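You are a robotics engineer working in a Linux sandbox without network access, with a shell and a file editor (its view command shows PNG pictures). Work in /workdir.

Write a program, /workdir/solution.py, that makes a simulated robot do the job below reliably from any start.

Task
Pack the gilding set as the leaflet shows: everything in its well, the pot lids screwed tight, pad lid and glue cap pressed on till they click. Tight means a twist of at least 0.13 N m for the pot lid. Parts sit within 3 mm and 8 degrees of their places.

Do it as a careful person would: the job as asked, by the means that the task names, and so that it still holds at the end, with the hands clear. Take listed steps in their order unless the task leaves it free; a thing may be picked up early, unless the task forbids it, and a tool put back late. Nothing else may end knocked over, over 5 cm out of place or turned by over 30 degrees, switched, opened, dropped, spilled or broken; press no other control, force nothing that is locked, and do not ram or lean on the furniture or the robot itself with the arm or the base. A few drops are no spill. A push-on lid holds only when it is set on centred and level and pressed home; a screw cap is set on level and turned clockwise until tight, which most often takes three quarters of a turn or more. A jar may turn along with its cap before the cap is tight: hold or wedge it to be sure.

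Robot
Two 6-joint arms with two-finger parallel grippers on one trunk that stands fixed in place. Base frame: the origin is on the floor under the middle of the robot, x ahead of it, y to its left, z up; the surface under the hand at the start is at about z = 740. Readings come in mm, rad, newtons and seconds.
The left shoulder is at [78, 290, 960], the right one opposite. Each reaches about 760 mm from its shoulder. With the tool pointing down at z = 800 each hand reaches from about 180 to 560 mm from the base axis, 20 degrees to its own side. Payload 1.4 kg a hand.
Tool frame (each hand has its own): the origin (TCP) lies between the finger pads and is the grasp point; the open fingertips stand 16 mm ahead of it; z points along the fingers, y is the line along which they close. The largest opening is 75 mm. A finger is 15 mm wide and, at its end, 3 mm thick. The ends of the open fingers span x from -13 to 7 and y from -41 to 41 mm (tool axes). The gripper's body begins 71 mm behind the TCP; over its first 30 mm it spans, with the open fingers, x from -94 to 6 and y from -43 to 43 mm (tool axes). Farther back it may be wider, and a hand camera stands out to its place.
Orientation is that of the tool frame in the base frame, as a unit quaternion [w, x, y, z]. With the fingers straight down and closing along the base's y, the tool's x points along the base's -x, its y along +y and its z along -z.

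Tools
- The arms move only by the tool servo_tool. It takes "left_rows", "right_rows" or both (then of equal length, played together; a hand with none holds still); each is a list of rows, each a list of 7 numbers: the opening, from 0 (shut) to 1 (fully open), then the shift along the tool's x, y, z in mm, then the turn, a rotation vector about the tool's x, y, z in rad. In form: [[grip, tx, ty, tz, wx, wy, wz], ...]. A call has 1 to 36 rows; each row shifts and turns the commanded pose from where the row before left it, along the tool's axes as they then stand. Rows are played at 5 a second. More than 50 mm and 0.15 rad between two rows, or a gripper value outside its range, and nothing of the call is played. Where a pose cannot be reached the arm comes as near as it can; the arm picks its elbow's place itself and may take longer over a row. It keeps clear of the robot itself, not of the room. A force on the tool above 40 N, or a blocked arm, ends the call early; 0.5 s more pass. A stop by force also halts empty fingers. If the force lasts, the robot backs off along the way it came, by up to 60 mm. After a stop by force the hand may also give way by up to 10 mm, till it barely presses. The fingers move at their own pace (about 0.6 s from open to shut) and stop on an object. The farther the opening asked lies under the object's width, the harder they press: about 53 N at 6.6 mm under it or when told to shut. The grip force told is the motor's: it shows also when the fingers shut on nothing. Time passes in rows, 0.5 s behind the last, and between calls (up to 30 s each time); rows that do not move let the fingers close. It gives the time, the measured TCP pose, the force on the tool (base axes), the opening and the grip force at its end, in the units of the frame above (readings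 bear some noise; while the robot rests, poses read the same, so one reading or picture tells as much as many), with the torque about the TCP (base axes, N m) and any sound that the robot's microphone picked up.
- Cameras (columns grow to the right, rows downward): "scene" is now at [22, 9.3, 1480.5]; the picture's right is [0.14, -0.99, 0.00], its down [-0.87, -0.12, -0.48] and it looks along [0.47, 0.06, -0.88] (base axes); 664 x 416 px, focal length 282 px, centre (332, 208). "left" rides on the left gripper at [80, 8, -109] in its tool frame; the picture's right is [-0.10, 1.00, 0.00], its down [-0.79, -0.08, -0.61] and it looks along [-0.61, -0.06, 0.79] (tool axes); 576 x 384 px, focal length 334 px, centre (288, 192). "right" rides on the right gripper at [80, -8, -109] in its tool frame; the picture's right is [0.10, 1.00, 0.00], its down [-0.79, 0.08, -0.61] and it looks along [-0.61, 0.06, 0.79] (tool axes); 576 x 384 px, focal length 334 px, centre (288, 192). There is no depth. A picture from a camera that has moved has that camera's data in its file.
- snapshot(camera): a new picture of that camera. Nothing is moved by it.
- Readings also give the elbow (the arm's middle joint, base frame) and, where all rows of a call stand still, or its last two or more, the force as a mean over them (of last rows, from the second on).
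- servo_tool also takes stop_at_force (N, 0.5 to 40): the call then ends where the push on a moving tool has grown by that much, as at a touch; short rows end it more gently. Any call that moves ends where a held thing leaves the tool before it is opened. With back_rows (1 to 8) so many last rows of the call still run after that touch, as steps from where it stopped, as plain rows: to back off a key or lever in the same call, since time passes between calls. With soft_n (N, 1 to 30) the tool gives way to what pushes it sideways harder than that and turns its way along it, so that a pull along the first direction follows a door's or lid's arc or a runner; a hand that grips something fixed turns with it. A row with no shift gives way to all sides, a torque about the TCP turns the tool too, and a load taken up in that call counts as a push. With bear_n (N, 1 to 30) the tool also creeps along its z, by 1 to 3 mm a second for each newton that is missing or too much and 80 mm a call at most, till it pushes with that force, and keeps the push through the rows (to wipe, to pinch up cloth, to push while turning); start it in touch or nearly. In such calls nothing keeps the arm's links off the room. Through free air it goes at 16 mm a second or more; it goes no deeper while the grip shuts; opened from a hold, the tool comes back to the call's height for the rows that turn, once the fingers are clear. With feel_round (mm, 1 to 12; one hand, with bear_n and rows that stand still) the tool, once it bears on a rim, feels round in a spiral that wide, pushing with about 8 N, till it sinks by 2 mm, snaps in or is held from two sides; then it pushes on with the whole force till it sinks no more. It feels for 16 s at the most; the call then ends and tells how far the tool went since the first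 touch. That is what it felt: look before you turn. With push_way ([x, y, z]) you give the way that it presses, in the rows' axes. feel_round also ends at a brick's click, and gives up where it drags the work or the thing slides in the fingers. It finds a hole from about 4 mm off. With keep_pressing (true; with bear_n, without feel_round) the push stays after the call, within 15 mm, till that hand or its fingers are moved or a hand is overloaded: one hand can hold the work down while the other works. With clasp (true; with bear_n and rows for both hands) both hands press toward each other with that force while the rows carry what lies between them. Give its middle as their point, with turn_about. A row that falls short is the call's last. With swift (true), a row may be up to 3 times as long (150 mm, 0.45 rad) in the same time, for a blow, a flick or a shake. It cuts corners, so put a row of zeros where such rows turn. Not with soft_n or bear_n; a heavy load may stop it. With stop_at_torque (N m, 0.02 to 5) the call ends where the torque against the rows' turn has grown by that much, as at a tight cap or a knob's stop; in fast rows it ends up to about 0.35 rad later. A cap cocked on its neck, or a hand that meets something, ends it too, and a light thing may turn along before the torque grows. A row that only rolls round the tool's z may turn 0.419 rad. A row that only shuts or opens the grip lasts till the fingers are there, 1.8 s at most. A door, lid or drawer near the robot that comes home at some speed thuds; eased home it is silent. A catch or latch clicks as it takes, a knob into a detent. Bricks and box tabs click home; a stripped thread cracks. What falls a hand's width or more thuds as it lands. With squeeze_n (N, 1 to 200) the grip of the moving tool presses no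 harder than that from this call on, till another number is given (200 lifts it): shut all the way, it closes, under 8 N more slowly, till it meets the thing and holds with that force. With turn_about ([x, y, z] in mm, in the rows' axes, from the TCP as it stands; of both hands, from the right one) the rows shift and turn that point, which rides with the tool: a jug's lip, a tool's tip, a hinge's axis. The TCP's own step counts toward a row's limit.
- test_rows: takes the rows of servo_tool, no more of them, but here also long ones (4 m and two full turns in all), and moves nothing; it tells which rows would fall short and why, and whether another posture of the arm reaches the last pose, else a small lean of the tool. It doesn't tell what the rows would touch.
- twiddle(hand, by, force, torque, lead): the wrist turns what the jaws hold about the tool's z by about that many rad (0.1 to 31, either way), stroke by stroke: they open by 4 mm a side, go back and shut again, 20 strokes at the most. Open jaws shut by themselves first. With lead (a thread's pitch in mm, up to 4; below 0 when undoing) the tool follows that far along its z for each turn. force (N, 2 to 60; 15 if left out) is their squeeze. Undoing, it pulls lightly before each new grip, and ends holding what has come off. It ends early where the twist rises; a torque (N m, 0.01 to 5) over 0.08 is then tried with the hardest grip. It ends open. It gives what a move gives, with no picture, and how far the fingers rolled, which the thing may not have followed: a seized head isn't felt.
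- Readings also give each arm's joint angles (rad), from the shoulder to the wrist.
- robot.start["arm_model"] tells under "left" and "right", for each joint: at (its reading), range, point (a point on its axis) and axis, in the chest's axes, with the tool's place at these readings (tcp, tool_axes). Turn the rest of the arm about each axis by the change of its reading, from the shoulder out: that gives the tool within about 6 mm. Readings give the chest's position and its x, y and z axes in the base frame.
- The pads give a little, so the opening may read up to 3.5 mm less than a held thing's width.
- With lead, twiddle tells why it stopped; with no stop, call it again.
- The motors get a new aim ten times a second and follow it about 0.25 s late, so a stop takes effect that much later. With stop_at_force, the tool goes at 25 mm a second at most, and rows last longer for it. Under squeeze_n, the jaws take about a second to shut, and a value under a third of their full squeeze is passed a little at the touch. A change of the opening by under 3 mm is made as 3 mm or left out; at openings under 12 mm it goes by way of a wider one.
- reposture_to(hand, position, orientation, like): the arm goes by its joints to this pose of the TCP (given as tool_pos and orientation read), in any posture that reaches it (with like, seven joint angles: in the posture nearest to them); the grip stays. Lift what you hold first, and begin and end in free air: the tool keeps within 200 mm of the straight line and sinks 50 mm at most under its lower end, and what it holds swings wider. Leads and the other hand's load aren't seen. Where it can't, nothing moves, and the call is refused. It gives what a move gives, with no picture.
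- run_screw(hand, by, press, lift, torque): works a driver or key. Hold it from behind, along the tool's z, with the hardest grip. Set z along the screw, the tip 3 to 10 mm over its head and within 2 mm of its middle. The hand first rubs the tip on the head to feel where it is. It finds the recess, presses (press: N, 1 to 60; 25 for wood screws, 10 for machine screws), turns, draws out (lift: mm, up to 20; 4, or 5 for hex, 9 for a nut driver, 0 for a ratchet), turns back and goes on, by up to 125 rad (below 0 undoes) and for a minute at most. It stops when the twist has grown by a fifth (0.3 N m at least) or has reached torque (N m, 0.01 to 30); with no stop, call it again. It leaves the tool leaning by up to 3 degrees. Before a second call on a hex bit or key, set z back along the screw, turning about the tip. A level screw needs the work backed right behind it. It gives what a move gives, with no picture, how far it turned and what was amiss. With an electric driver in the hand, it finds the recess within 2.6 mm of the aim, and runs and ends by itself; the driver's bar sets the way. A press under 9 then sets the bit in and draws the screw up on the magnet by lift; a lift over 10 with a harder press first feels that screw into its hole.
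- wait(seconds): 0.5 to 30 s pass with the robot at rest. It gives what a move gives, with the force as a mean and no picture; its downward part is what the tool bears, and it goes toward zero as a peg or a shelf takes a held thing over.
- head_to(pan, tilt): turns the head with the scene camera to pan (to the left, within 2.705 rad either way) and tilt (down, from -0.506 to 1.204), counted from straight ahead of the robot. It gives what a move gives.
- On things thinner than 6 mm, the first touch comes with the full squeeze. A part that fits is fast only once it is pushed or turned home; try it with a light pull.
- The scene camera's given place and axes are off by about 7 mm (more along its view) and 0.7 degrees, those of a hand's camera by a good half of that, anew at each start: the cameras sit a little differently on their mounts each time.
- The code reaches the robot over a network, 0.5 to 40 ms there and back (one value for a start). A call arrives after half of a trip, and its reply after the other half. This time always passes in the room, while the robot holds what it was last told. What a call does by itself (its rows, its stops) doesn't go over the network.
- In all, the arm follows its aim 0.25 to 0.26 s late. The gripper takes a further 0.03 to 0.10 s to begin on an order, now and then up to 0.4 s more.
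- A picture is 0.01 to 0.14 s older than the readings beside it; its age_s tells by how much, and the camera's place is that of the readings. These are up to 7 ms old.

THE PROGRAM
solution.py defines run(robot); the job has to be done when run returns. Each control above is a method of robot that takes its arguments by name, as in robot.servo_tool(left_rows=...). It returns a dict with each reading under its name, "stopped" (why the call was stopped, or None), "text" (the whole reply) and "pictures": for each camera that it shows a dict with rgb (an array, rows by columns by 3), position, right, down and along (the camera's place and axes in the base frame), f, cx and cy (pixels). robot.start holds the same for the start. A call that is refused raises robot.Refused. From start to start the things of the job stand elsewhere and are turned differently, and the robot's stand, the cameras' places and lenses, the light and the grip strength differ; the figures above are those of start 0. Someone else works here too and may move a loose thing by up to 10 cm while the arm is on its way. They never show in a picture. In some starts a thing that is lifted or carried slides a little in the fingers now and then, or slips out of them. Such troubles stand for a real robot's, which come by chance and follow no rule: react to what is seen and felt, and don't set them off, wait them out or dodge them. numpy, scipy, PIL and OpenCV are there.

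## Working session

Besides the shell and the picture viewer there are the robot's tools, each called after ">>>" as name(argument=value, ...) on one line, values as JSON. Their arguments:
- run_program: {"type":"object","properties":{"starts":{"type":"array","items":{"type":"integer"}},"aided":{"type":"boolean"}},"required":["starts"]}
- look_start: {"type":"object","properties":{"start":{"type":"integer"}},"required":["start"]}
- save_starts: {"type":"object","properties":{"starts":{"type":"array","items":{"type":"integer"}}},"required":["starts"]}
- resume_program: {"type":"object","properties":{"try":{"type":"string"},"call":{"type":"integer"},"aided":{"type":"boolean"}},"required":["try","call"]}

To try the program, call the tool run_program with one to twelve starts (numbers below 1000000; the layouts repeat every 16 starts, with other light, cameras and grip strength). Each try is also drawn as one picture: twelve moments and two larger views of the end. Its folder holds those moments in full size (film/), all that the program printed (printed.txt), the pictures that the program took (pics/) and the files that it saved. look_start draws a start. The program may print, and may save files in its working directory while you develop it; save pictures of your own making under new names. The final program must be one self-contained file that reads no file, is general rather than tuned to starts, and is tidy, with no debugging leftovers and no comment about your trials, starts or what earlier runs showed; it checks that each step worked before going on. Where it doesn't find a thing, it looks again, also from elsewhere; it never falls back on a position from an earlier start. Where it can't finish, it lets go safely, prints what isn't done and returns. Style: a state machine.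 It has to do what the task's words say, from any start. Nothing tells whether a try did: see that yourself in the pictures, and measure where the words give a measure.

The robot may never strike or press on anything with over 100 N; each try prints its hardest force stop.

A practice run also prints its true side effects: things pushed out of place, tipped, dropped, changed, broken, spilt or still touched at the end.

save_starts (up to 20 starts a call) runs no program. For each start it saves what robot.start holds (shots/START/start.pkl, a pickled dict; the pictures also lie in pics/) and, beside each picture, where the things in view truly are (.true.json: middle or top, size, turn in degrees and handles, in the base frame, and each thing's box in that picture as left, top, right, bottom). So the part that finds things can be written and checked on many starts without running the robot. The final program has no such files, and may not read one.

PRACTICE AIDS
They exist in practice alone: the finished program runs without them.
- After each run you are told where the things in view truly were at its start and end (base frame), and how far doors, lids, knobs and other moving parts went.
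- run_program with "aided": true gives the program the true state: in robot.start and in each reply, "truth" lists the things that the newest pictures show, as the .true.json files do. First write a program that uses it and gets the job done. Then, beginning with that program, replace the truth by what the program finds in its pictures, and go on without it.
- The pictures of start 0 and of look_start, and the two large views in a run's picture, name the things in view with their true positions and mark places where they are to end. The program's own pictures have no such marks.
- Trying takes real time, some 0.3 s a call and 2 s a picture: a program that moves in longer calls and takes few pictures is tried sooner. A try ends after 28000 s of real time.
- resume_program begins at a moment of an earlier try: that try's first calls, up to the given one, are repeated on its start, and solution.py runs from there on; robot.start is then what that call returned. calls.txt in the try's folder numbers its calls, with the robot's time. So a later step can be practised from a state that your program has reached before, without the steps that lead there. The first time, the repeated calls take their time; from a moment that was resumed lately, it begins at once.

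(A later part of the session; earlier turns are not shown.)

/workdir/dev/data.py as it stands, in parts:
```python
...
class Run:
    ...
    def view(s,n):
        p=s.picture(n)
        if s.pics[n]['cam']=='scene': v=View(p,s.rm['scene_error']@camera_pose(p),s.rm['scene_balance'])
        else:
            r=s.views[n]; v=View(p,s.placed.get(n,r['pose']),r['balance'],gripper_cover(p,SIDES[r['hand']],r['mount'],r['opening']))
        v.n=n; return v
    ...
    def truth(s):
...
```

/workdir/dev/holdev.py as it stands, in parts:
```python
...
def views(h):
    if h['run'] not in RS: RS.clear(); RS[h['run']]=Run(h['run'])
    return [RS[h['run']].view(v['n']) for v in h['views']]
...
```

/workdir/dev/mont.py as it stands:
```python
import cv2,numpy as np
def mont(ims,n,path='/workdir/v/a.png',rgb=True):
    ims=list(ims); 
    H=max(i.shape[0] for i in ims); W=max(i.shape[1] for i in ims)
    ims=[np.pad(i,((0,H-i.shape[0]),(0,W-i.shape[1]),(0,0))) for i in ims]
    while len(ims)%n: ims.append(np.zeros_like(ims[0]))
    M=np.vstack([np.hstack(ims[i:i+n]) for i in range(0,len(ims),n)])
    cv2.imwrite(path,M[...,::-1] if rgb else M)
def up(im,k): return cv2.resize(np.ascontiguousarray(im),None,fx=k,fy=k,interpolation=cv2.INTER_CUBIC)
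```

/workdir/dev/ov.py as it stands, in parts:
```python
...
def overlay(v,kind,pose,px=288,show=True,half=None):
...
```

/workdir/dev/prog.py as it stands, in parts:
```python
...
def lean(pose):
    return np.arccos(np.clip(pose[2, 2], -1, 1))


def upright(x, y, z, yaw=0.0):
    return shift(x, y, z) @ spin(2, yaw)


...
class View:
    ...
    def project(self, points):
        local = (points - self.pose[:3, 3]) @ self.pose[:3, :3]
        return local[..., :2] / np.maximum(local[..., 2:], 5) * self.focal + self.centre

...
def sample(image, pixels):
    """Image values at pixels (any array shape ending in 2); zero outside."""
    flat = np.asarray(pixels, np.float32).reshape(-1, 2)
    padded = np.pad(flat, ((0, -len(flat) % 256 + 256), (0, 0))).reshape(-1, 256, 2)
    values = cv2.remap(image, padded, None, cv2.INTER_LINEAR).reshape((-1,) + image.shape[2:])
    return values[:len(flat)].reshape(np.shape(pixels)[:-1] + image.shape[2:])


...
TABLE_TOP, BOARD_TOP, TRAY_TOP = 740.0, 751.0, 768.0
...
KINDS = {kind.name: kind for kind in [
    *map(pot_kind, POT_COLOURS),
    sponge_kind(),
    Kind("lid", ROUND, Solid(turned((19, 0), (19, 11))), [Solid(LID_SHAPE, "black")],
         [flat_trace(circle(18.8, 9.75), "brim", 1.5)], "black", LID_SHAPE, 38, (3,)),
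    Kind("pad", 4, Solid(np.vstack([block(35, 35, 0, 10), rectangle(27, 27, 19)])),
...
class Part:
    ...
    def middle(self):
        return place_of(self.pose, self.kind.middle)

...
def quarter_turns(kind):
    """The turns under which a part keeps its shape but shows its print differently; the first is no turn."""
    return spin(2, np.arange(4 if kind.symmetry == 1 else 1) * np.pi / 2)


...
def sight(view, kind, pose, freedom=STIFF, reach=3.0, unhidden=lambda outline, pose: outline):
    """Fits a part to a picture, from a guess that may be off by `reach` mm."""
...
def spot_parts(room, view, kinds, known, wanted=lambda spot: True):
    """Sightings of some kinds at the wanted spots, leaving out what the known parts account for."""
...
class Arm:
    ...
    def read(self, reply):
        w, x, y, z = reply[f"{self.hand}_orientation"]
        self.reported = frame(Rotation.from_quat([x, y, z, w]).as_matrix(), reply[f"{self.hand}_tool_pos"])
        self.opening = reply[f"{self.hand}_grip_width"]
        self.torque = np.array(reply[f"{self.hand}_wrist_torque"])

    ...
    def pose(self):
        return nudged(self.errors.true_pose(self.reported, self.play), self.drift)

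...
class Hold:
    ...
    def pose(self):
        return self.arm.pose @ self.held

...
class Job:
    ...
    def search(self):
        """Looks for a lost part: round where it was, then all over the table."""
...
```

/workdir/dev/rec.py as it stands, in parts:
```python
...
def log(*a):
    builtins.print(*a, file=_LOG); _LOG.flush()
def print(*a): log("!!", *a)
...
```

```bash
cd /workdir/runs; sed -n 55,100p 034_start100/log.txt | cut -c1-330; echo; sed -n 28,140p 034_start96/log.txt | cut -c1-200
```

```text
CHOOSE [156] t317 real355 gold pot into its well
INSPECT [156] t317 real355 blue pot into its well
   again blue pot v158 drift [ 0.1 -0.1 -0.3 -0.3  0.1 -0.1] r1.29 moved 0 est-true [ 0.1  1.3 -0. ] tilt 0/0 yaw 32/32
   plan left final True w 36/51 pitch 10 z 32 to [464.9  67.  756. ] margins 10.0 6.5
PICK [158] t321 real359 blue pot into its well
   keep blue pot v160 drift [-0.5  1.9  0.2 -0.3  0.2  0.2] True r1.27 est-true [0.1 1.3 0. ] tilt 1/0 yaw 33/32
   keep blue pot v163 drift [-0.5  1.9  0.2 -0.3  0.1  0.1] True r1.10 est-true [-0.   1.2  0. ] tilt 2/0 yaw 31/32
   gripped 35.3 off plan [-0.8  0.  -1.  -0.  -0.1  0. ]
   watch blue pot v168 drift [-0.9  0.9  0.5 -0.4  0.2 -0.1] s0.86 n213 moved [ 1.   0.   0.6 -0.1  0.4  0. ] est-true [ 0.3  1.  -0.4] tilt 3/1 yaw 31/31
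INSERT [168] t330 real370 blue pot into its well
   watch blue pot v170 drift [ 0.   0.2  0.5 -0.1 -0.1  0.1] s0.76 n188 moved [-0.1 -0.1 -0.  -0.1 -0.   0. ] est-true [-0.1 -1.6 -0.9] tilt 0/2 yaw 0/0
   watch blue pot v172 drift [-0.4  0.2 -0.1 -0.  -0.1  0. ] s0.74 n184 moved [ 0.1 -0.   0.1 -0.   0.1  0. ] est-true [-0.2 -1.3 -0.8] tilt 8/7 yaw -0/0
   watch blue pot v174 drift [-0.3 -0.1 -0.2  0.  -0.1  0.1] s0.69 n173 moved [-0.   0.  -0.  -0.   0.1  0.1] est-true [-0.2 -0.9 -1.5] tilt 9/7 yaw -0/0
     push [177] [-0.  -0.  -0.7] err [ 3.2  1.3 10.9  5.9 -6.3  0. ] F [-0.9  1.4  0.5] T [-0.02 -0.01 -0.03] w 35.3
     push [178] [-0.  -0.  -0.7] err [ 3.   1.5  9.5  6.  -6.2 -0.1] F [ 0.3 -0.2 -0.1] T [ 0.04 -0.04  0.  ] w 35.3
     push [179] [-0.8 -0.8 -0.7] err [-6.5 -3.5  9.4  5.6 -4.6 -0.4] F [-3.6  3.  -0.1] T [ 0.    0.   -0.01] w 35.3
     push [180] [-0.6 -0.6 -1. ] err [-5.7 -5.4 11.  -0.1  0.7 -0.2] F [ 4.3 -2.7  3.6] T [0.1  0.03 0.03] w 35.3
     push [181] [-0. -0. -3.] err [-5.5 -4.4 10.2 -0.2  0.7 -0.2] F [-2.4 -1.1  5.1] T [0.09 0.1  0.01] w 35.3
     push [182] [-0. -0. -2.] err [ 2.7 -4.6  9.2 -0.7 -0.7 -0.3] F [-1.6  1.7  4.4] T [-0.04  0.05 -0.01] w 35.3
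     push [183] [-0. -0. -2.] err [ 1.8  0.8 -1.4 -0.  -0.1 -0.2] F [-1.   0.2  1.1] T [ 0.04 -0.06  0.01] w 35.3
     push [184] [-0.  -0.  -0.4] err [ 2.2  0.6 -0.5 -0.  -0.1 -0.1] F [-0.9  0.3  0.5] T [-0.03  0.01  0.  ] w 35.3
CHECK [186] t363 real430 blue pot into its well
   sits blue pot v187 drift [-1.1 -0.7 -0.1  0.   0.1 -0.2] True [r1.00 e12.3 [ 0.2 -0.2  0. ] 0] [r0.83 e8.2 [ 1.4 -0.5 -2.1] 5] [r0.87 e10.3 [ 0.1 -0.1  0.9] 7] [r0.59 e6.1 [ 0.4 -1.4  6.7] 6] est-true [ 0.2 -0.2  0. ] tilt 0/0 yaw 0/0
CHOOSE [187] t363 real431 blue pot into its well
INSPECT [187] t363 real431 green pot into its well
  [188 366.7] servo_tool {} STOP: stopped in row 14 (left hand): the arm was blocked (arm near the robot's body); the commanded pose is now the measured one | stops so far: 1 / stopped in row 14 (left hand): the arm was blocked (arm near the robot's body); the commanded pose is now the measured one
!! INSPECT: stopped in row 14 (left hand): the arm was blocked (arm near the robot's body); the commanded pose is now the measured one
RECOVER [188] t367 real434 green pot into its well
  [189 368.2] servo_tool {} STOP: None | stops so far: 1
  [190 369.2] servo_tool {'squeeze_n': 200} STOP: None | stops so far: 1
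  [191 370.5] servo_tool {} STOP: None | stops so far: 1
  [192 371.2] reposture_to {'hand': 'left', 'position': [196.39999999999992, 188.0000000000001, 927.3], 'orientation': [-0.03300133658119796, 0.6900279466977733, 0.7010283922248393, -0.17700716893551582], 'like': [0.5762852530236124, -0.12334770510332349, 0.0, 2.1631792061583677, 1.243253267683915, 1.236368971075866, -1.00261664
CHOOSE [192] t371 real437 green pot into its well
INSPECT [192] t371 real437 green pot into its well
  [193 373.1] servo_tool {} STOP: None | left hand out of reach, approached as far as the arm can: row 6 (row 6: the arm would meet the robot's body; short by 21.0 mm and 0.0 rad) / stops so far: 1
  [194 373.9] reposture_to {'hand': 'left', 'position': [200.0, 184.3, 881.4000000000001], 'orientation': [-0.03298919780628801, 0.6887744632888637, 0.7017702078792197, -0.17894140628259309], 'like': [0.5780477221599304, -0.04160627861528354, 0.0, 2.2820921942243797, 1.0424127990856873, 1.2320866390091445, -0.9982589730800965]} 
  [195 376.1] servo_tool {} STOP: None | stops so far: 1
   again green pot v196 drift [-0.9 -0.  -1.2  0.1  0.1 -0.2] r0.74 moved 2 est-true [-0.5  0.7 -0.1] tilt 90/90 yaw -90/164
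  [197 382.9] servo_tool {} STOP: None | stops so far: 1
   again green pot v198 drift [-1.6  0.1  0.2 -0.   0.   0.2] r0.78 moved 1 est-true [-1.  -0.7 -0.2] tilt 90/90 yaw -94/164
  [199 387.3] servo_tool {} STOP: None | stops so far: 1
  [200 394.3] servo_tool {} STOP: None | stops so far: 1
   again green pot v201 drift [ 1.3  0.  -1.1 -0.1 -0.1 -0.1] r0.88 moved 1 est-true [-0.3 -1.  -0.1] tilt 90/90 yaw -92/164
   plan left final False w 36/51 pitch -115 z 14 to [365.7 296.6 769. ] margins 5.7 8.2
PICK [201] t394 real458 green pot into its well
  [202 402.2] servo_tool {} STOP: None | stops so far: 1

CHOOSE [124] t271 real276 magenta pot into its well
INSPECT [124] t271 real276 gold pot into its well
   again gold pot v126 drift [-0.4  0.8 -0.2 -0.6  0.2 -0.1] r0.81 moved 4 est-true [0.2 5.1 0.5] tilt 14/0 yaw 135/132
   tri gold pot v128 drift [ 0.  -2.1 -0.4 -0.4  0.  -0.1] [r0.82 [-1.4 -1.8  2.4] 11] [r0.75 [ 0. -0. -0.] 12] [r0.66 [-0.  0. -0.] 12] est-true [ 1.5  2.2 -1.8] tilt 12/0 yaw 133/132
   plan left final True w 36/51 pitch 20 z 32 to [538.6  88.3 756. ] margins 12.8 7.2
PICK [128] t281 real285 gold pot into its well
   keep gold pot v130 drift [ 0.2 -1.6 -0.3 -0.3  0.1 -0.2] True r0.90 est-true [ 2.1  0.7 -1.9] tilt 11/0 yaw 129/132
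   keep gold pot v134 drift [ 0.1 -1.6 -0.6 -0.3  0.1 -0.1] True r0.70 est-true [ 2.2  0.5 -1.9] tilt 11/0 yaw 127/132
   gripped 36.2 off plan [ 1.1 -0.  -0.1  0.   0.  -0. ]
   watch gold pot v140 drift [-0.  -2.  -0.9 -0.3  0.1 -0. ] s0.40 n102 moved [ 0.5 -0.1  0.2 -0.1  0.3  0.2] est-true [ 1.8  0.8 -2.5] tilt 11/1 yaw 127/130
INSERT [140] t293 real299 gold pot into its well
   watch gold pot v142 drift [-1.1  0.3 -0.8 -0.  -0.6 -0. ] s0.27 n71 moved [ 0.  -0.   0.   0.  -0.  -0.1] est-true [ 1.9  0.3 -2.2] tilt 0/10 yaw 90/94
   watch gold pot v144 drift [-1.4 -0.3 -0.1  0.1 -0.7 -0.1] s0.33 n84 moved [-0.  -0.2 -0.  -0.   0.  -0.2] est-true [ 1.  -0.2 -2.7] tilt 8/3 yaw 90/93
   watch gold pot v146 drift [-1.1 -0.1 -0.7  0.1 -0.7 -0.1] s0.35 n89 moved [ 0.2 -0.1  0.1 -0.1  0.  -0.1] est-true [ 1.8 -0.5 -2.5] tilt 9/2 yaw 90/93
     push [148] [-0.  -0.  -0.7] err [-3.4 -1.5  6.  -5.9  6.3  0. ] F [ 0.4 -0.4  0.5] T [0.01 0.03 0.06] w 36.2
     push [149] [ 0.8  0.8 -0.7] err [ 1.1  6.3  4.9 -5.   5.8  0.3] F [ 2.1 -1.8  1.9] T [ 0.06  0.01 -0.01] w 36.0
     push [150] [ 0.6  0.6 -1. ] err [ 1.5  5.1  8.   0.5 -0.1  0. ] F [ 8.3 -3.2  4.4] T [0.09 0.27 0.1 ] w 36.0
     push [151] [-0. -0. -3.] err [-0.4  3.5  6.5  0.4  0.1 -0.2] F [-1.9 -0.1  5.3] T [0.14 0.14 0.01] w 36.0
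     push [152] [-0. -0. -2.] err [ 0.3  2.7  6.3  0.8 -0.1 -0.2] F [-8.8  4.7  5. ] T [ 0.11  0.03 -0.01] w 36.0
     push [153] [-0. -0. -2.] err [ 1.8  0.1  3.2  0.1 -0.4 -0.4] F [-1.7  1.5  3.4] T [ 0.05 -0.01  0.02] w 36.0
     push [154] [-0.  -0.  -0.4] err [ 1.2 -1.7  3.4  0.1 -0.4 -0.6] F [-5.3  2.9  2.5] T [ 0.03 -0.04 -0.01] w 36.0
CHECK [156] t325 real363 gold pot into its well
   sits gold pot v157 drift [-1.6  0.3 -1.2 -0.  -0.6  0. ] None [r0.47 e3.8 [-0.4  0.6 -0. ] 1] [r0.76 e7.1 [ 0.9 -1.6  2.7] 4] [r0.70 e6.9 [-1.6  0.3  5.4] 6] [r0.36 e2.9 [0.4 0.5 9. ] 0] est-true [
   sits gold pot v159 drift [-0.7 -0.  -0.8  0.1  0.1 -0.1] False [r0.32 e2.4 [-0.1 -0.5  0. ] 0] [r0.52 e4.2 [ 0.9 -0.5  4. ] 3] [r0.60 e5.5 [1.2 3.2 7.4] 5] [r0.31 e2.7 [ 1.4  2.6 13.3] 2] est-true 
   sits gold pot v162 drift [-0.9  0.4 -0.7  0.   0.   0. ] False [r0.47 e3.4 [0.1 0.4 0.1] 0] [r0.58 e4.9 [1.4 4.5 5.9] 5] [r0.74 e6.8 [1.6 0.8 4.4] 6] [r0.62 e6.5 [-1.9 -2.4 12.2] 0] est-true [ 1.7 
!! gold pot into its well: it does not sit in its place
CHOOSE [162] t339 real375 gold pot into its well
INSPECT [162] t339 real375 gold pot into its well
   again gold pot v165 drift [-0.8 -0.1 -0.   0.  -0.   0. ] r0.70 moved 4 est-true [ 0.5  0.6 -1.4] tilt 9/20 yaw 93/90
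   again gold pot v167 drift [-1.7 -0.4  0.   0.1 -0.5 -0.3] r1.12 moved 1 est-true [ 0.4 -0.  -2. ] tilt 15/20 yaw 85/90
   tri gold pot v169 drift [ 0.1  1.8 -0.5  0.1  0.   0.2] [r0.86 [ 0.1 -0.8 -0.3] 20] [r1.11 [ 0.2 -0.2 -0. ] 16] [r0.95 [-0.2  0.2  0. ] 16] est-true [-0.5  0.3 -1.1] tilt 16/20 yaw 83/90
   plan left final True w 36/51 pitch -30 z 32 to [538.6  88.3 756. ] margins 4.4 3.9
PICK [169] t363 real394 gold pot into its well
   keep gold pot v172 drift [-1.6 -0.7  0.2 -0.1 -0.5 -0.2] True r0.82 est-true [ 0.   0.8 -1. ] tilt 16/20 yaw 85/90
   keep gold pot v175 drift [-0.6 -0.   0.9  0.  -0.5 -0. ] True r0.85 est-true [-0.3  0.9 -1. ] tilt 16/20 yaw 89/90
   gripped 35.5 off plan [-0.5  0.   0.5 -0.  -0.   0. ]
   watch gold pot v182 drift [-0.6  0.5 -0.3  0.  -0.4  0. ] s0.44 n88 moved [ 0.4 -0.3  0.3  0.  -0.1 -0.1] est-true [-1.   1.2 -2.4] tilt 16/19 yaw 89/90
INSERT [182] t382 real417 gold pot into its well
   watch gold pot v184 drift [-1.2 -0.3 -0.7  0.  -0.4 -0.1] s0.52 n105 moved [ 0.4 -0.1  0.3  0.   0.  -0.1] est-true [-0.8  0.1 -2.3] tilt 1/5 yaw 90/91
   watch gold pot v186 drift [-0.8 -0.1  0.1 -0.  -0.3 -0. ] s0.60 n123 moved [ 0.3  0.   0.2  0.   0.  -0.2] est-true [-1.1 -0.3 -2.4] tilt 8/4 yaw 90/91
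   watch gold pot v188 drift [-0.8 -0.5  0.3 -0.  -0.4  0.1] s0.61 n125 moved [ 0.1  0.   0.1  0.1  0.  -0.1] est-true [-1.1 -0.6 -2.7] tilt 9/5 yaw 91/91
     push [190] [-0.  -0.  -0.7] err [-3.7 -1.5  7.2 -5.8  6.4 -0.2] F [-2.   0.3  0.8] T [ 0.04 -0.05  0.02] w 35.5
     push [191] [ 0.8  0.8 -0.7] err [ 4.5  3.5  8.5 -6.   5.1 -0. ] F [ 8.  -0.9 -1.8] T [ 0.04 -0.05 -0.02] w 35.5
     push [192] [ 0.6  0.6 -1. ] err [ 4.3  1.8  9.  -1.4 -0.7  0.2] F [2.  1.  3.5] T [ 0.08  0.15 -0.04] w 35.5
     push [193] [-0. -0. -3.] err [ 4.   1.3  8.6 -1.  -0.9  0.1] F [-0.4  0.6  5.5] T [ 0.05  0.1  -0.05] w 35.5
     push [194] [-0. -0. -2.] err [ 4.5  1.2  8.8 -1.2 -0.9  0.1] F [0.8 1.2 4.6] T [ 0.03  0.08 -0.05] w 35.4
     push [195] [-0. -0. -2.] err [ 6.4 -2.1  8.8 -1.3 -1.4 -0.4] F [5.7 0.3 3.2] T [-0.01  0.05  0.  ] w 35.4
     push [196] [0. 0. 0.] err [-1.9  1.2 17.9 -0.5  0.6 -0.2] F [-7.3  0.4  0.3] T [0.01 0.   0.02] w 35.4
   watch gold pot v197 drift [-0.6 -0.  -0.1  0.1 -0.4  0.1] s0.52 n105 moved [-0.4 -0.  -0.2 -0.   0.1  0.1] est-true [-0.6 -0.  -3. ] tilt 1/4 yaw 90/90
   watch gold pot v198 drift [-0.2  0.6 -0.5  0.1 -0.3  0.1] s0.59 n112 moved [ 0.4  0.1  0.3  0.   0.1 -0. ] est-true [-0.8 -0.6  1. ] tilt 1/4 yaw 90/90
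   watch gold pot v200 drift [-0.3  0.8  0.   0.1 -0.3  0.1] s0.65 n123 moved [-0.1 -0.  -0.1  0.1 -0.  -0.1] est-true [-0.4 -0.1  0.8] tilt 8/10 yaw 90/90
   watch gold pot v202 drift [-0.7  0.3 -0.1  0.  -0.2  0.1] s0.67 n126 moved [-0.  -0.1 -0.   0.1 -0.  -0.1] est-true [-0.4 -0.6  1.4] tilt 9/11 yaw 90/90
     push [203] [-0.  -0.  -0.7] err [-2.6  1.4  9.5  6.5  6.   0.1] F [2.8 0.7 1.5] T [ 0.01  0.06 -0.04] w 35.4
     push [204] [ 0.8 -0.8 -0.7] err [-1.  -3.   3.6  6.5  5.9  0.1] F [ 1.6  0.7 -0.5] T [-0.02  0.05  0.02] w 35.4
     push [205] [ 0.6 -0.6 -1. ] err [-0.7 -3.3  2.5 -0.3  0.6  0.2] F [2.3 1.1 2. ] T [-0.03  0.05  0.01] w 35.4
     push [206] [-0. -0. -3.] err [-1.  -2.   1.4 -0.1  0.5  0.2] F [-1.9  0.   4.6] T [-0.02  0.1   0.07] w 35.4
     push [207] [-0.  -0.  -0.4] err [-0.8 -3.3  2.9 -0.3  0.6  0.4] F [-1.6  1.1  2. ] T [-0.1  -0.04 -0.03] w 35.4
CHECK [209] t420 real510 gold pot into its well
   sits gold pot v210 drift [-0.9  0.7 -0.4  0.1 -0.5  0.1] False [r0.99 e11.4 [-0.  -0.2  0. ] 0] [r0.91 e8.7 [-0.3 -2.2 -0.3] 9] [r1.18 e14.5 [-0.9 -0.6  3.5] 7] [r1.20 e15.0 [-1.  -0.6  4.2] 7] est
   sits gold pot v213 drift [ 0.4  2.4 -0.4  0.1  0.   0.3] True [r1.10 e12.0 [ 0.7 -0.2  0. ] 0] [r0.58 e5.1 [-1.2 -2.5  1.9] 8] [r0.59 e4.8 [-0.2 -2.7  1.8] 4] [r0.45 e3.6 [-0.2 -1.8 10.3] 3] est-tr
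CHOOSE [213] t429 real518 gold pot into its well
INSPECT [213] t429 real518 blue pot into its well
   again blue pot v215 drift [-2.   0.5 -0.6 -0.5 -0.   0.1] r0.60 moved 2 est-true [-1.   3.2 -0.1] tilt 1/0 yaw 33/-143
   again blue pot v217 drift [-0.8  0.3 -0.8 -0.3 -0.4 -0.1] r1.08 moved 2 est-true [-0.8  1.3 -0.1] tilt 0/0 yaw 38/-143
   plan left final True w 36/51 pitch 30 z 32 to [538.5  19.9 756. ] margins 12.6 7.5
PICK [217] t438 real526 blue pot into its well
   keep blue pot v219 drift [-1.   1.4 -0.7 -0.1 -0.3  0. ] True r1.11 est-true [-0.6  2.  -0.7] tilt 1/0 yaw 36/-143
   keep blue pot v222 drift [-1.2  1.3 -0.5  0.  -0.2 -0.2] True r0.93 est-true [-0.5  1.9 -0.3] tilt 1/0 yaw 36/-143
   gripped 35.0 off plan [-2.3 -0.  -1.4  0.  -0.5 -0. ]
   watch blue pot v225 drift [-1.5  2.4 -1.1 -0.1 -0.1  0.1] s0.56 n133 moved [ 0.1 -0.   0.   0.  -0.2 -0.2] est-true [-0.8  2.4 -0. ] tilt 1/1 yaw 36/-144
INSERT [225] t448 real538 blue pot into its well
   watch blue pot v227 drift [-1.2  0.3 -0.6  0.1 -0.5  0.1] s0.57 n135 moved [ 0.2 -0.1  0.1  0.1  0.1 -0. ] est-true [-0.1  0.1 -0.1] tilt 0/2 yaw 90/-90
   watch blue pot v229 drift [-2.1 -0.5 -0.2  0.2 -0.6  0.1] s0.67 n160 moved [ 0.   0.1 -0.  -0.   0.2  0. ] est-true [-0.6 -0.1  0.1] tilt 8/9 yaw 90/-90
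   watch blue pot v231 drift [-1.9 -0.9 -0.1  0.2 -0.6  0.1] s0.70 n167 moved [-0.  -0.  -0.  -0.   0.1  0.1] est-true [-0.3 -0.2 -0.4] tilt 9/9 yaw 90/-90
     push [236] [-0.  -0.  -0.7] err [-1.1 -1.7 11.8 -6.2  5.9  0.1] F [ 5.6 -4.3  0. ] T [0.04 0.03 0.03] w 35.0
     push [237] [-0.  -0.  -0.7] err [-2.3 -1.9  8.6 -6.1  6.   0.1] F [ 1.4 -0.1  1. ] T [ 0.    0.02 -0.01] w 35.0
     push [238] [ 0.8  0.8 -0.7] err [ 3.1  3.3 12.1 -5.2  5.1  0.4] F [ 4.9 -3.  -1. ] T [ 0.    0.09 -0.06] w 35.0
     push [239] [ 0.6  0.6 -1. ] err [ 7.8  1.9 11.9 -0.1 -1.6  0.6] F [0.  0.5 2.4] T [-0.03  0.03 -0.01] w 35.0
     push [240] [-0. -0. -3.] err [ 7.1  0.2 11.1 -0.  -1.4  0.3] F [-2.5  2.5  3.1] T [-0.06 -0.09  0.01] w 35.0
     push [241] [-0. -0. -2.] err [ 8.5 -3.2 11.1 -0.6 -1.8  0.1] F [-2.2  0.7  3.3] T [-0.01 -0.1  -0.02] w 35.0
     push [242] [-0. -0. -2.] err [10.1 -7.7 11.2 -1.3 -2.3 -0. ] F [ 1.9 -1.8  1.9] T [-0.01 -0.04 -0.02] w 35.0
     push [243] [0. 0. 0.] err [-0.4 -1.3 19.6  0.3  0.1 -0. ] F [-2.7  2.2 -1.4] T [-0.04 -0.08  0.  ] w 35.0
   watch blue pot v244 drift [-2.3 -1.5 -0.7  0.2 -0.4  0. ] s0.69 n164 moved [ 0.1  0.  -0.   0.1  0.4  0.2] est-true [-0.9 -0.1  0.1] tilt 1/2 yaw 90/-90
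   watch blue pot v245 drift [-2.3 -1.6 -0.9  0.2 -0.4  0. ] s0.70 n152 moved [ 0.2 -0.1  0.2  0.  -0.3  0. ] est-true [-4.2  0.1  2. ] tilt 0/2 yaw 90/-90
   watch blue pot v247 drift [-2.1 -1.2 -1.1  0.2 -0.4 -0.1] s0.63 n136 moved [-0.1  0.1 -0.   0.  -0.3 -0.2] est-true [-4.1  0.2  1.1] tilt 8/7 yaw 90/-90
   watch blue pot v249 drift [-2.  -1.  -0.8  0.2 -0.4 -0.1] s0.61 n133 moved [-0.1 -0.  -0.   0.  -0.3  0. ] est-true [-4.   0.2  1.7] tilt 9/8 yaw 90/-90
     push [252] [-0.  -0.  -0.7] err [ 2.4 -2.7  9.7 -6.  -5.8 -0.1] F [-0.6 -1.   1.7] T [0.08 0.05 0.  ] w 35.0
     push [253] [-0.8  0.8 -0.7] err [ 1.7  0.6  9.1 -5.6 -6.  -0.2] F [ 1.9 -2.2  1.7] T [ 0.04 -0.03 -0.01] w 35.0
     push [254] [-0.6  0.6 -1. ] err [ 3.1  0.2 12.3 -0.1 -0.4 -0.1] F [-3.4  2.4  4.2] T [-0.04 -0.04 -0.03] w 35.0
     push [255] [-0. -0. -3.] err [ 2.9 -0.4 11.9 -0.1 -0.4 -0.1] F [-1.6  1.7  6.2] T [-0.03  0.02 -0.03] w 35.0
     push [256] [-0. -0. -2.] err [10.  -2.8 12.4 -0.7 -1.7  0.2] F [ 5.7 -5.   4.2] T [0.09 0.04 0.05] w 35.0
     push [257] [-0. -0. -2.] err [15.3 -7.3 12.4 -1.7 -3.   0.3] F [ 2.5 -2.   3.4] T [ 0.06 -0.04  0.01] w 35.0
     push [258] [0. 0. 0.] err [-0.3  1.7 15.1  0.7  0.5  0.3] F [-0.2  1.4 -0.7] T [ 0.   -0.02 -0.02] w 35.0
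   watch blue pot v259 drift [-0.9 -0.5 -1.2  0.1 -0.5  0.1] s0.70 n152 moved [-0.1 -0.1 -0.1 -0.  -0.5 -0.1] est-true [-2.9 -0.3  1. ] tilt 1/2 yaw 91/-89
   watch blue pot v260 drift [-1.1 -0.4 -1.1  0.1 -0.5  0.1] s0.51 n124 moved [-0.2 -0.  -0.1  0.   0.1  0.1] est-true [ 2.  -0.6 -2.2] tilt 1/2 yaw 90/-89
   watch blue pot v262 drift [-0.7 -0.4 -1.4  0.1 -0.4  0.1] s0.54 n131 moved [ 0.1 -0.1  0.1 -0.   0.1  0.2] est-true [ 2.4 -0.5 -2.2] tilt 8/7 yaw 91/-89
   watch blue pot v264 drift [-0.9 -0.4 -1.3  0.1 -0.4  0.1] s0.48 n116 moved [ 0.  -0.1 -0.   0.   0.1 -0. ] est-true [ 2.   0.2 -1.3] tilt 8/8 yaw 90/-90
     push [265] [-0.  -0.  -0.7] err [ 1.8  4.3  8.3  6.  -6.1 -0.2] F [ 0.9 -1.9  0.2] T [0.02 0.05 0.02] w 35.0
     push [266] [-0.8 -0.8 -0.7] err [-4.3 -3.9  9.4  5.4 -5.8 -0.9] F [ 0.7 -0.3  0.4] T [0.03 0.   0.03] w 35.0
     push [267] [-0.6 -0.6 -1. ] err [-2.1 -4.7  8.7 -0.6 -0.9 -1.2] F [-4.5  4.6  1.4] T [-0.06 -0.06  0.07] w 35.0
     push [268] [-0. -0. -3.] err [ 0.4 -4.4  8.3 -0.7 -1.  -0.9] F [-0.2 -1.7  4. ] T [ 0.02 -0.03  0.02] w 35.0
     push [269] [-0. -0. -2.] err [ 4.3 -4.6  8.5 -0.9 -1.7 -0.4] F [ 0.7 -0.8  2.7] T [-0.03  0.13  0.  ] w 35.0
     push [270] [-0. -0. -2.] err [ 3.4 -0.1  8.  -0.2 -1.4 -0.1] F [ 3.1 -2.1  1.1] T [ 0.01  0.02 -0.03] w 35.0
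     push [271] [0. 0. 0.] err [-0.6  1.5 18.2  0.5 -0.2 -0.2] F [-0.2 -0.2 -1.6] T [ 0.02 -0.01  0.03] w 35.0
   watch blue pot v272 drift [-1.  -0.5 -1.1  0.1 -0.3  0.1] s0.59 n143 moved [-0.1  0.1 -0.2 -0.   0.9  0.4] est-true [ 2.3 -0.3 -1.4] tilt 1/2 yaw 90/-90
!! INSERT: the blue pot does not go in
RECOVER [272] t528 real701 blue pot into its well
   watch blue pot v276 drift [-0.9  1.3 -0.7 -0.1 -0.   0. ] s0.56 n132 moved [-0.1 -0.  -0.1  0.1 -0.2 -0.2] est-true [-0.7  1.4 -0.5] tilt 1/1 yaw 36/-143
   watch blue pot v278 drift [-0.4  1.3 -0.5 -0.1 -0.  -0.1] s0.56 n133 moved [ 0.   0.1  0.   0.1 -0.1 -0.3] est-true [-0.3  2.5  0.3] tilt 1/1 yaw 36/-144
     push [281] [-0.  -0.  -1.5] err [-103.9  287.4   -5.8   -0.5   -0.2  -53.7] F [-0.4  0.8  1.8] T [ 0.03  0.03 -0.01] w 35.0
     push [282] [-0.  -0.  -0.4] err [-104.1  287.1   -5.5   -0.5   -0.1  -53.5] F [0.1 0.5 0.7] T [ 0.   -0.01 -0.01] w 35.0
CHOOSE [287] t547 real722 blue pot into its well
INSPECT [287] t547 real722 blue pot into its well
```

```bash
cd /workdir/dev; sed -n 113,180p ../src/p4b_finding.py; cat fv.py; grep -n adopted ../runs/034_start95/log.txt | head -1; cat > t_s95.py <<'E'
from data import *
r=Run('034_start95'); T=[t for t in r.truth() if 'star' in t['name']]; print(T[0]); p=T[0]['world']
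for n in sorted(r.views):
    if n in r.placed:
        v=r.view(n); px=v.project(p+[0,0,21])
        if 0<px[0]<576 and 0<px[1]<384 and (p-v.pose[:3,3])@v.pose[:3,2]>0 and (n<110 or n>690): print(n,r.views[n]['hand'],px.round(),'open',sample(v.open,px),'d',norm(p-v.pose[:3,3]).round())
E
./py t_s95.py
```

```text
def weighed(room, sighting):
    """The sighting, rated down if it has the part rest in an unusual or impossible way."""
    weight = {STIFF: 1.0, SLOPING: 0.97, LOOSE: 0.85}[sighting.freedom]
    weight *= 0.85 if lean(sighting.pose) > 1 and sighting.kind.name != "cap" else 1
    weight *= 0.8 if sighting.freedom == STIFF and not room.bears(sighting) else 1
    weight *= 0.4 if room.cuts_tray(sighting) else 1
    return Sighting(sighting.kind, sighting.pose, weight * sighting.rating, weight * sighting.evidence, sighting.freedom)


def best_sighting(room, view, kind, pixel):
    """The best fit of one kind near a pixel."""
    standing, lying = POSTURES[kind.name]
    planes = room.supports(view.on_level(pixel, BOARD_TOP + kind.patch[:, 2].mean()))
    fits = []
    for postures in (standing, lying):
        if fits and kind.name != "cap" and max(fit.rating for fit in fits) > CERTAIN:
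            break
        for plane in (plane for plane in planes if postures is standing or not lean(plane)):
            guesses = sorted((scan(view, kind, plane, posture, pixel) for posture in postures), key=lambda guess: -guess[0])
            for _, pose in guesses[:2]:
                fit = sight(view, kind, pose, SLOPING if lean(plane) else STIFF)
                fits.append(weighed(room, fit))
                if fit.rating > 0.3:
                    fits += [weighed(room, sight(view, kind, fit.pose @ turn, fit.freedom, 1.5)) for turn in quarter_turns(kind)[1:]]
    return max(fits, key=lambda fit: fit.evidence)


def spot_parts(room, view, kinds, known, wanted=lambda spot: True):
    """Sightings of some kinds at the wanted spots, leaving out what the known parts account for."""
    eye, sightings = view.pose[:3, 3], []
    for colour in sorted({kind.colour for kind in kinds}, key=lambda colour: (colour == "clear", colour)):
        if colour == "clear":
            seeds = [(pixel, None) for pixel in clear_lid_spots(room, view)]
        else:
            seeds = [(centroid(patch), patch) for patch in patches(view, colour)[:40]]
        for pixel, patch in seeds:
            spot = view.on_level(pixel, BOARD_TOP + 12)
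            if not (wanted(spot) and room.in_the_open(spot, eye)):
                continue
            for kind in (kind for kind in kinds if kind.colour == colour):
                usual = cv2.contourArea(kind.patch_in(view, shift(*spot - 12 * UP))) + 20
                settled = known + [sighting for sighting in sightings if sighting.rating > CERTAIN]
                if ((patch is None or 0.15 < cv2.contourArea(patch) / usual < 2.6)
                        and not any(part.covers(eye, view.rays(pixel)) for part in settled)):
                    sightings.append(best_sighting(room, view, kind, pixel))
    return sightings


def sort_out(sightings, known=()):
    """The best sightings that neither overlap nor make more parts of a kind than the set has."""
    parts = list(known)
    for sighting in sorted(sightings, key=lambda sighting: -sighting.rating):
        if (sighting.rating > PLAUSIBLE and all(norm(sighting.middle - part.middle) > 23 for part in parts)
                and sum(part.kind is sighting.kind for part in parts) < COUNTS[sighting.kind.name]):
            parts.append(sighting)
    return parts[len(known):]


def hollowness(view, cap):
    """Above zero if the cap's underside shows as a dark hole in a lighter ring, below zero if as an even disc."""
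    hole, ring = (np.median(sample(view.rgb[..., 2], view.project(apply(cap, np.vstack([circle(radius) for radius in radii])))))
                  for radii in ((1.5, 3, 4.2), (6.9,)))
    return np.clip(0.82 - hole / (ring + 1), -0.2, 0.4)
# fv.py run n n n ... : overlays of the fits at these views (suffix r = raw too)
from ov import *
import sys
R=Run(sys.argv[1]); ims=[]
for a in sys.argv[2:]:
    n=int(a.rstrip('rf')); v=R.view(n)
    if a.endswith('f'): ims.append(np.clip(v.rgb,0,255).astype(np.uint8)); continue
    f=[f for f in R.fits if f['n']==n][-1]; k=KINDS[f['name']]; k=k if k.width==f['width'] else sponge_kind(width=f['width'])
    if a.endswith('r'): ims.append(overlay(v,k,f['pose'],260,False,half=42))
    ims.append(overlay(v,k,f['pose'],260,half=42)); cv2.putText(ims[-1],str(n),(3,14),0,.5,(255,255,0))
mont(ims,3 if any(a.endswith('f') for a in sys.argv[2:]) else 6)
5:   adopted [('gold pot', 1.18), ('blue pot', 1.17), ('pad lid', 1.14), ('dropper', 1.13), ('brush', 1.13), ('sponge', 1.08), ('green pot', 1.06), ('heart', 1.03), ('sponge', 1.03), ('lid', 1.03), ('magenta pot', 1.02), ('pad', 1.0), ('lid', 0.97), ('star', 0.97), ('cap', 0.95), ('lid', 0.93), ('lid', 0.91)] missing []
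{'name': 'new star stamp', 'centre': [308.0, -308.0, 772.0], 'size': [24.0, 24.0, 42.0], 'yaw': 171.0, 'tilt': 0, 'foot_top_z': [751.0, 793.0], 'world': array([ 319.04, -316.97,  772.  ]), 'wyaw': np.float64(2.9781235242988133)}
67 right [446.  98.] open 1.0 d 246.0
69 right [168. 139.] open 1.0 d 249.0
73 right [146. 304.] open 0.0 d 432.0
75 right [361. 278.] open 0.0 d 358.0
77 right [115. 204.] open 1.0 d 340.0
97 left [359. 357.] open 0.0 d 548.0
109 left [207. 286.] open 0.0 d 568.0
701 left [131. 346.] open 0.0 d 691.0
705 left [548. 272.] open 1.0 d 422.0
709 left [137. 239.] open 0.0 d 454.0
730 left [358. 367.] open 0.0 d 609.0
765 left [213. 348.] open 0.0 d 558.0
777 right [258. 156.] open 1.0 d 277.0
781 right [ 13. 108.] open 1.0 d 276.0
785 right [186.  69.] open 1.0 d 220.0
787 right [330. 303.] open 0.0 d 318.0
789 right [464. 119.] open 1.0 d 236.0
791 right [100. 109.] open 1.0 d 203.0
837 right [515. 188.] open 1.0 d 255.0
839 right [426. 279.] open 0.0 d 274.0
842 right [447. 339.] open 0.0 d 253.0
846 right [435. 322.] open 0.0 d 254.0
848 right [ 97. 300.] open 0.0 d 323.0
850 right [102. 289.] open 0.0 d 330.0
852 right [ 95. 297.] open 0.0 d 324.0
861 right [107. 283.] open 0.0 d 334.0
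863 right [101. 288.] open 0.0 d 358.0
913 right [ 28. 335.] open 0.0 d 472.0
918 left [465. 253.] open 0.0 d 514.0
920 left [462. 160.] open 1.0 d 490.0
923 left [463. 192.] open 1.0 d 488.0
928 left [467. 186.] open 1.0 d 487.0
950 left [436. 343.] open 0.0 d 564.0
952 left [ 10. 311.] open 1.0 d 487.0
958 left [330. 372.] open 0.0 d 571.0
```

```bash
cd /workdir/dev; cat ov.py; cat > t_s95b.py <<'E'
from ov import *
r=Run('034_start95'); T=[t for t in r.truth() if 'star' in t['name']]; p=T[0]['world']; k=KINDS['star']
ims=[]
for n in (67,69,77,777,785,789):
    v=r.view(n); pose=upright(*p[:2],BOARD_TOP,T[0]['wyaw']+np.pi/2)
    s=[sight(v,k,pose@t) for t in quarter_turns(k)]; b=max(s,key=lambda s:s.evidence)
    S=spot_parts(r.room,v,[k],[]); 
    print(n,[round(x.rating,2) for x in s],[(x.middle.round(),round(x.rating,2),round(lean(x.pose),1)) for x in S if x.rating>0.5 or norm(x.middle-p)<40])
    ims+= [overlay(v,k,b.pose,260,False,half=50)]
mont(ims,6)
E
./py t_s95b.py
```

```text
from data import *
from mont import *
NAMES={'pot lid':'lid','set sponge':'sponge','felt glue pad':'pad','glue pad lid':'pad lid','new star stamp':'star','new heart stamp':'heart','stubby dusting brush':'brush','tacky glue dropper':'dropper','dropper cap':'cap',**{f'{c} flake pot':f'{c} pot' for c in('magenta','gold','blue','green')}}
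def overlay(v,kind,pose,px=288,show=True,half=None):
    c=v.project(place_of(pose,(0,0,kind.size[2]/2))); d=norm(v.pose[:3,3]-pose[:3,3])
    r=int((half or (norm(kind.size)*.55))*v.focal/d); k=px/(2*r)
    M=np.array([[-k,0,px/2+k*c[0]],[0,-k,px/2+k*c[1]]]); im=cv2.warpAffine(np.clip(v.rgb,0,255).astype(np.uint8),M,(px,px),flags=cv2.INTER_CUBIC)
    if show:
        o=kind.outline(v,pose)
        if len(o.points):
          t,n,w,seen=match_edges(v,pose,o,1.5); P=v.project(apply(pose,o.points))
          for p,q,ww,s in zip(P,t,w,seen):
            a=M@[*p,1]; cv2.circle(im,(int(a[0]*4),int(a[1]*4)),4,(90,90,255) if not s else (0,255,0) if ww>.5 and norm(p-q)<1 else (255,0,0),-1,cv2.LINE_AA,2)
    return im
def truth_poses(t,kind):
    c=t.get('world',t['centre']); y=t.get('wyaw',np.radians(t['yaw']))
    if t['tilt']<3: return [upright(*c,y+k*np.pi/2)@shift(z=-kind.size[2]/2) for k in range(4 if kind.symmetry<4 else 1)]
    P=[]
    for a in np.arange(0,6.28,.2618 if t['tilt']>60 else np.pi/2):
        if t['tilt']>60: P.append(upright(*c,a)@spin(1,np.radians(t['tilt']))@shift(z=-kind.size[2]/2))
        else: P.append(upright(*c,a)@spin(1,np.radians(t['tilt']))@spin(2,y-a)@shift(z=-kind.size[2]/2))
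    return P
class Crop(View):
    def __init__(s,o):
        s.rgb=o['rgb'].astype(np.float32); s.pose=o['pose']; s.focal=o['f']; s.centre=o['centre']; s.open=o['open'].astype(np.float32)
        s.maps=colour_maps(s.rgb,o['level'])
67 [np.float64(0.64), np.float64(0.63), np.float64(0.63), np.float64(1.01)] [(array([ 318., -317.,  772.]), np.float64(0.56), np.float64(0.0)), (array([ 534., -165.,  772.]), np.float64(0.54), np.float64(0.0)), (array([656., -39., 752.]), np.float64(0.56), np.float64(1.6))]
69 [np.float64(0.64), np.float64(0.53), np.float64(0.63), np.float64(1.12)] [(array([ 315., -320.,  763.]), np.float64(0.4), np.float64(1.6))]
77 [np.float64(0.62), np.float64(0.57), np.float64(0.63), np.float64(0.81)] [(array([ 360., -293.,  772.]), np.float64(0.62), np.float64(0.0)), (array([524., -70., 780.]), np.float64(0.8), np.float64(1.6))]
777 [np.float64(0.77), np.float64(0.65), np.float64(0.79), np.float64(1.07)] [(array([ 317., -318.,  772.]), np.float64(0.89), np.float64(0.0)), (array([ 161., -259.,  752.]), np.float64(0.53), np.float64(1.6)), (array([403.,  19., 780.]), np.float64(0.6), np.float64(1.6))]
785 [np.float64(0.3), np.float64(0.27), np.float64(0.28), np.float64(0.3)] [(array([ 320., -322.,  763.]), np.float64(0.43), np.float64(1.6))]
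789 [np.float64(0.79), np.float64(0.77), np.float64(0.79), np.float64(1.16)] [(array([ 318., -317.,  772.]), np.float64(0.59), np.float64(0.0))]
```

View /workdir/v/a.png

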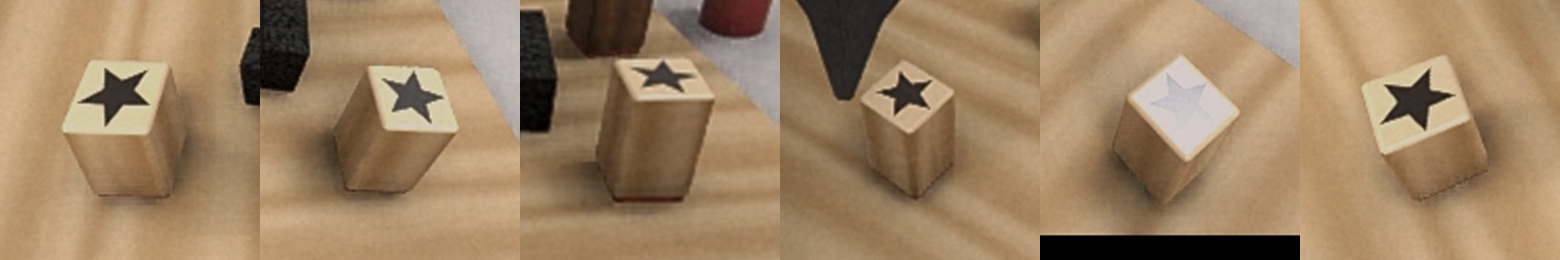

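```bash
cd /workdir/dev; grep -n "^def fit_pose" -A48 ../src/p2_vision.py; cat > b_stamp.py <<'E'
from ov import *
import sys,re,time,os
runs=sorted(os.path.basename(r) for r in glob.glob('/workdir/runs/03[24]_start*'))[int(sys.argv[1])::2]
res={'star':[], 'heart':[]}; false=[]; t0=time.time()
for run in runs:
    r=Run(run); L=open(f'/workdir/runs/{run}/log.txt').read(); a=int(re.search(r'SURVEY \[(\d+)',L).group(1)); b=int(re.search(r'CHOOSE \[(\d+)',L).group(1))
    T=r.truth()
    for name in res:
        t=[t for t in T if name in t['name']]
        if not t: continue
        p=t[0]['world']; k=KINDS[name]; row=[]
        for n in sorted(r.placed):
            if not a<n<=b: continue
            v=r.view(n); px=v.project(p+[0,0,21])
            if 20<px[0]<556 and 20<px[1]<364 and (p-v.pose[:3,3])@v.pose[:3,2]>0 and sample(v.open,px)>.9 and norm(p-v.pose[:3,3])<380:
                S=spot_parts(r.room,v,[k],[],lambda s:norm(s-p)<70)
                row.append(max([x.rating for x in S if norm(x.middle-p)<8],default=0))
        res[name]+=row; print(run,name,np.round(row,2),flush=True)
for k,v in res.items(): v=np.array(v); print(k,len(v),'>.8',(v>.8).mean().round(2),'>.92',(v>.92).mean().round(2),time.time()-t0)
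E
(./py b_stamp.py 0 > /tmp/b0.txt & ./py b_stamp.py 1 > /tmp/b1.txt; wait); grep -h "star \|'>" /tmp/b0.txt /tmp/b1.txt | grep -v heart; tail -qn1 /tmp/b0.txt /tmp/b1.txt
```

```text
211:def fit_pose(views, pose, outline_in, reaches, spread, prior=None, pivot=(0, 0, 0)):
212-    """Moves a model till its outline lies on the pictures' edges.
213-
214-    `spread` is how far the pose may stray from `prior`, as a shift of the pivot and a turn about it in world axes.
215-    The result tells which share of the outline in sight found an edge, and how many of its points did.
216-    """
217-    to_pivot = shift(*pivot)
218-    prior = (pose if prior is None else prior) @ to_pivot
219-    stiffness, swell = np.eye(7) / EDGE_SWELL ** 2, 0.0
220-    stiffness[:6, :6] = np.diag(np.asarray(spread, float) ** -2) if np.ndim(spread) == 1 else inv(spread)
221-    for reach in reaches:
222-        found = []
223-        for view in views:
224-            outline = outline_in(view, pose)
225-            found.append((view, outline.points, *match_edges(view, pose, outline, reach)))
226-        for _ in range(3):
227-            centre = pose @ to_pivot
228-            normal, pull = stiffness.copy(), stiffness @ np.append(gap(centre, prior), -swell)
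229-            agreeing = in_sight = 0
230-            for view, points, targets, normals, weights, seen in found:
231-                world = apply(pose, points)
232-                local = (world - view.pose[:3, 3]) @ view.pose[:3, :3]
233-                depth = np.maximum(local[:, 2:], 5)
234-                misfit = ((targets - view.project(world)) * normals).sum(1) - swell
235-                slope = np.hstack([normals, -(normals * local[:, :2]).sum(1, keepdims=True) / depth]) * view.focal / depth
236-                slope = slope @ view.pose[:3, :3].T
237-                jacobian = np.hstack([slope, np.cross(world - centre[:3, 3], slope), np.ones_like(depth)])
238-                scale = max(0.45, reach / 4)
239-                trust = weights / (1 + (misfit / scale) ** 2) / (1.6 * scale) ** 2
240-                normal += jacobian.T @ (jacobian * trust[:, None])
241-                pull += jacobian.T @ (misfit * trust)
242-                agreeing += (weights * (abs(misfit) < 1.0)).sum()
243-                in_sight += seen.sum()
244-            step = np.linalg.solve(normal, pull)
245-            pose, swell = nudged(centre, step[:6]) @ inv(to_pivot), swell + step[6]
246-    return Fit(pose, agreeing / max(in_sight, 1), agreeing)
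247-
248-
249-# ----------------------------------------------------------------------------------- the gripper in its picture
250-
251-CAMERA_AXIS = np.array([-0.6093, -0.0598, 0.7907])
252-CAMERA_RIGHT = np.array([-0.0976, 0.9952, 0.0])
253-CAMERA_PLACE = np.array([80.0, 8.0, -109.5])
254-FINGER_EDGES = (  # of the left gripper when shut: which finger, which way its outer side faces along y, corners
255-    (1, 1, [(3.3, 24.96, -68.8), (4.25, 24.35, -52.4), (5.7, 22.37, -48.2), (5.5, 7.5, -12.4), (5.4, 2.68, 15.0)]),
256-    (1, -1, [(-46.9, 1.94, -31.3), (-34.7, 1.11, -18.0), (-18.1, 0.0, 0.6), (-5.4, 0.0, 14.8), (4.7, 0.09, 15.1)]),
257-    (-1, -1, [(5.75, -24.97, -61.9), (5.8, -24.9, -54.4), (5.8, -7.29, -12.5), (5.6, -2.64, 14.7)]),
258-    (-1, 1, [(-56.1, -2.65, -41.3), (-37.5, -1.34, -20.9), (-17.9, -0.05, 1.0), (-5.4, 0.0, 14.8), (4.8, -0.11, 15.0)]))
259-
032_start71 star [1.04 0.   1.1 ]
032_start74 star [0.99 1.09 1.13]
032_start78 star [0.6  1.02]
032_start80 star [0.   0.92 1.04]
032_start82 star [0.97 0.  ]
032_start84 star [0.   0.   1.07 1.1  0.77 0.94 0.  ]
034_start100 star [0.   0.   1.04]
034_start87 star [0]
034_start89 star [1.1  1.07 0.  ]
034_start91 star [0.   0.   0.   0.   1.08]
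034_start93 star [0.94 1.1  0.91]
034_start95 star [0.56 0.   0.  ]
star 38 >.8 0.5 >.92 0.45 17.987050533294678
032_start73 star [1.11 1.07 0.  ]
032_start76 star [0.56 0.69 0.99]
032_start79 star [0.   1.05 0.85 1.19]
032_start81 star [1.12 1.15 1.11]
032_start83 star [0.   0.74 0.   0.95]
032_start85 star [0.68 0.   0.9 ]
034_start86 star [1.07 1.12]
034_start88 star [1.09 1.12 1.02]
034_start90 star [0.   1.09]
034_start92 star [0.   0.   1.07]
034_start94 star [1.06 0.99 0.79]
034_start96 star [0.   1.05 0.92]
star 36 >.8 0.61 >.92 0.53 16.822036266326904
heart 37 >.8 0.97 >.92 0.95 17.987111806869507
heart 34 >.8 0.97 >.92 0.97 16.822083234786987
```

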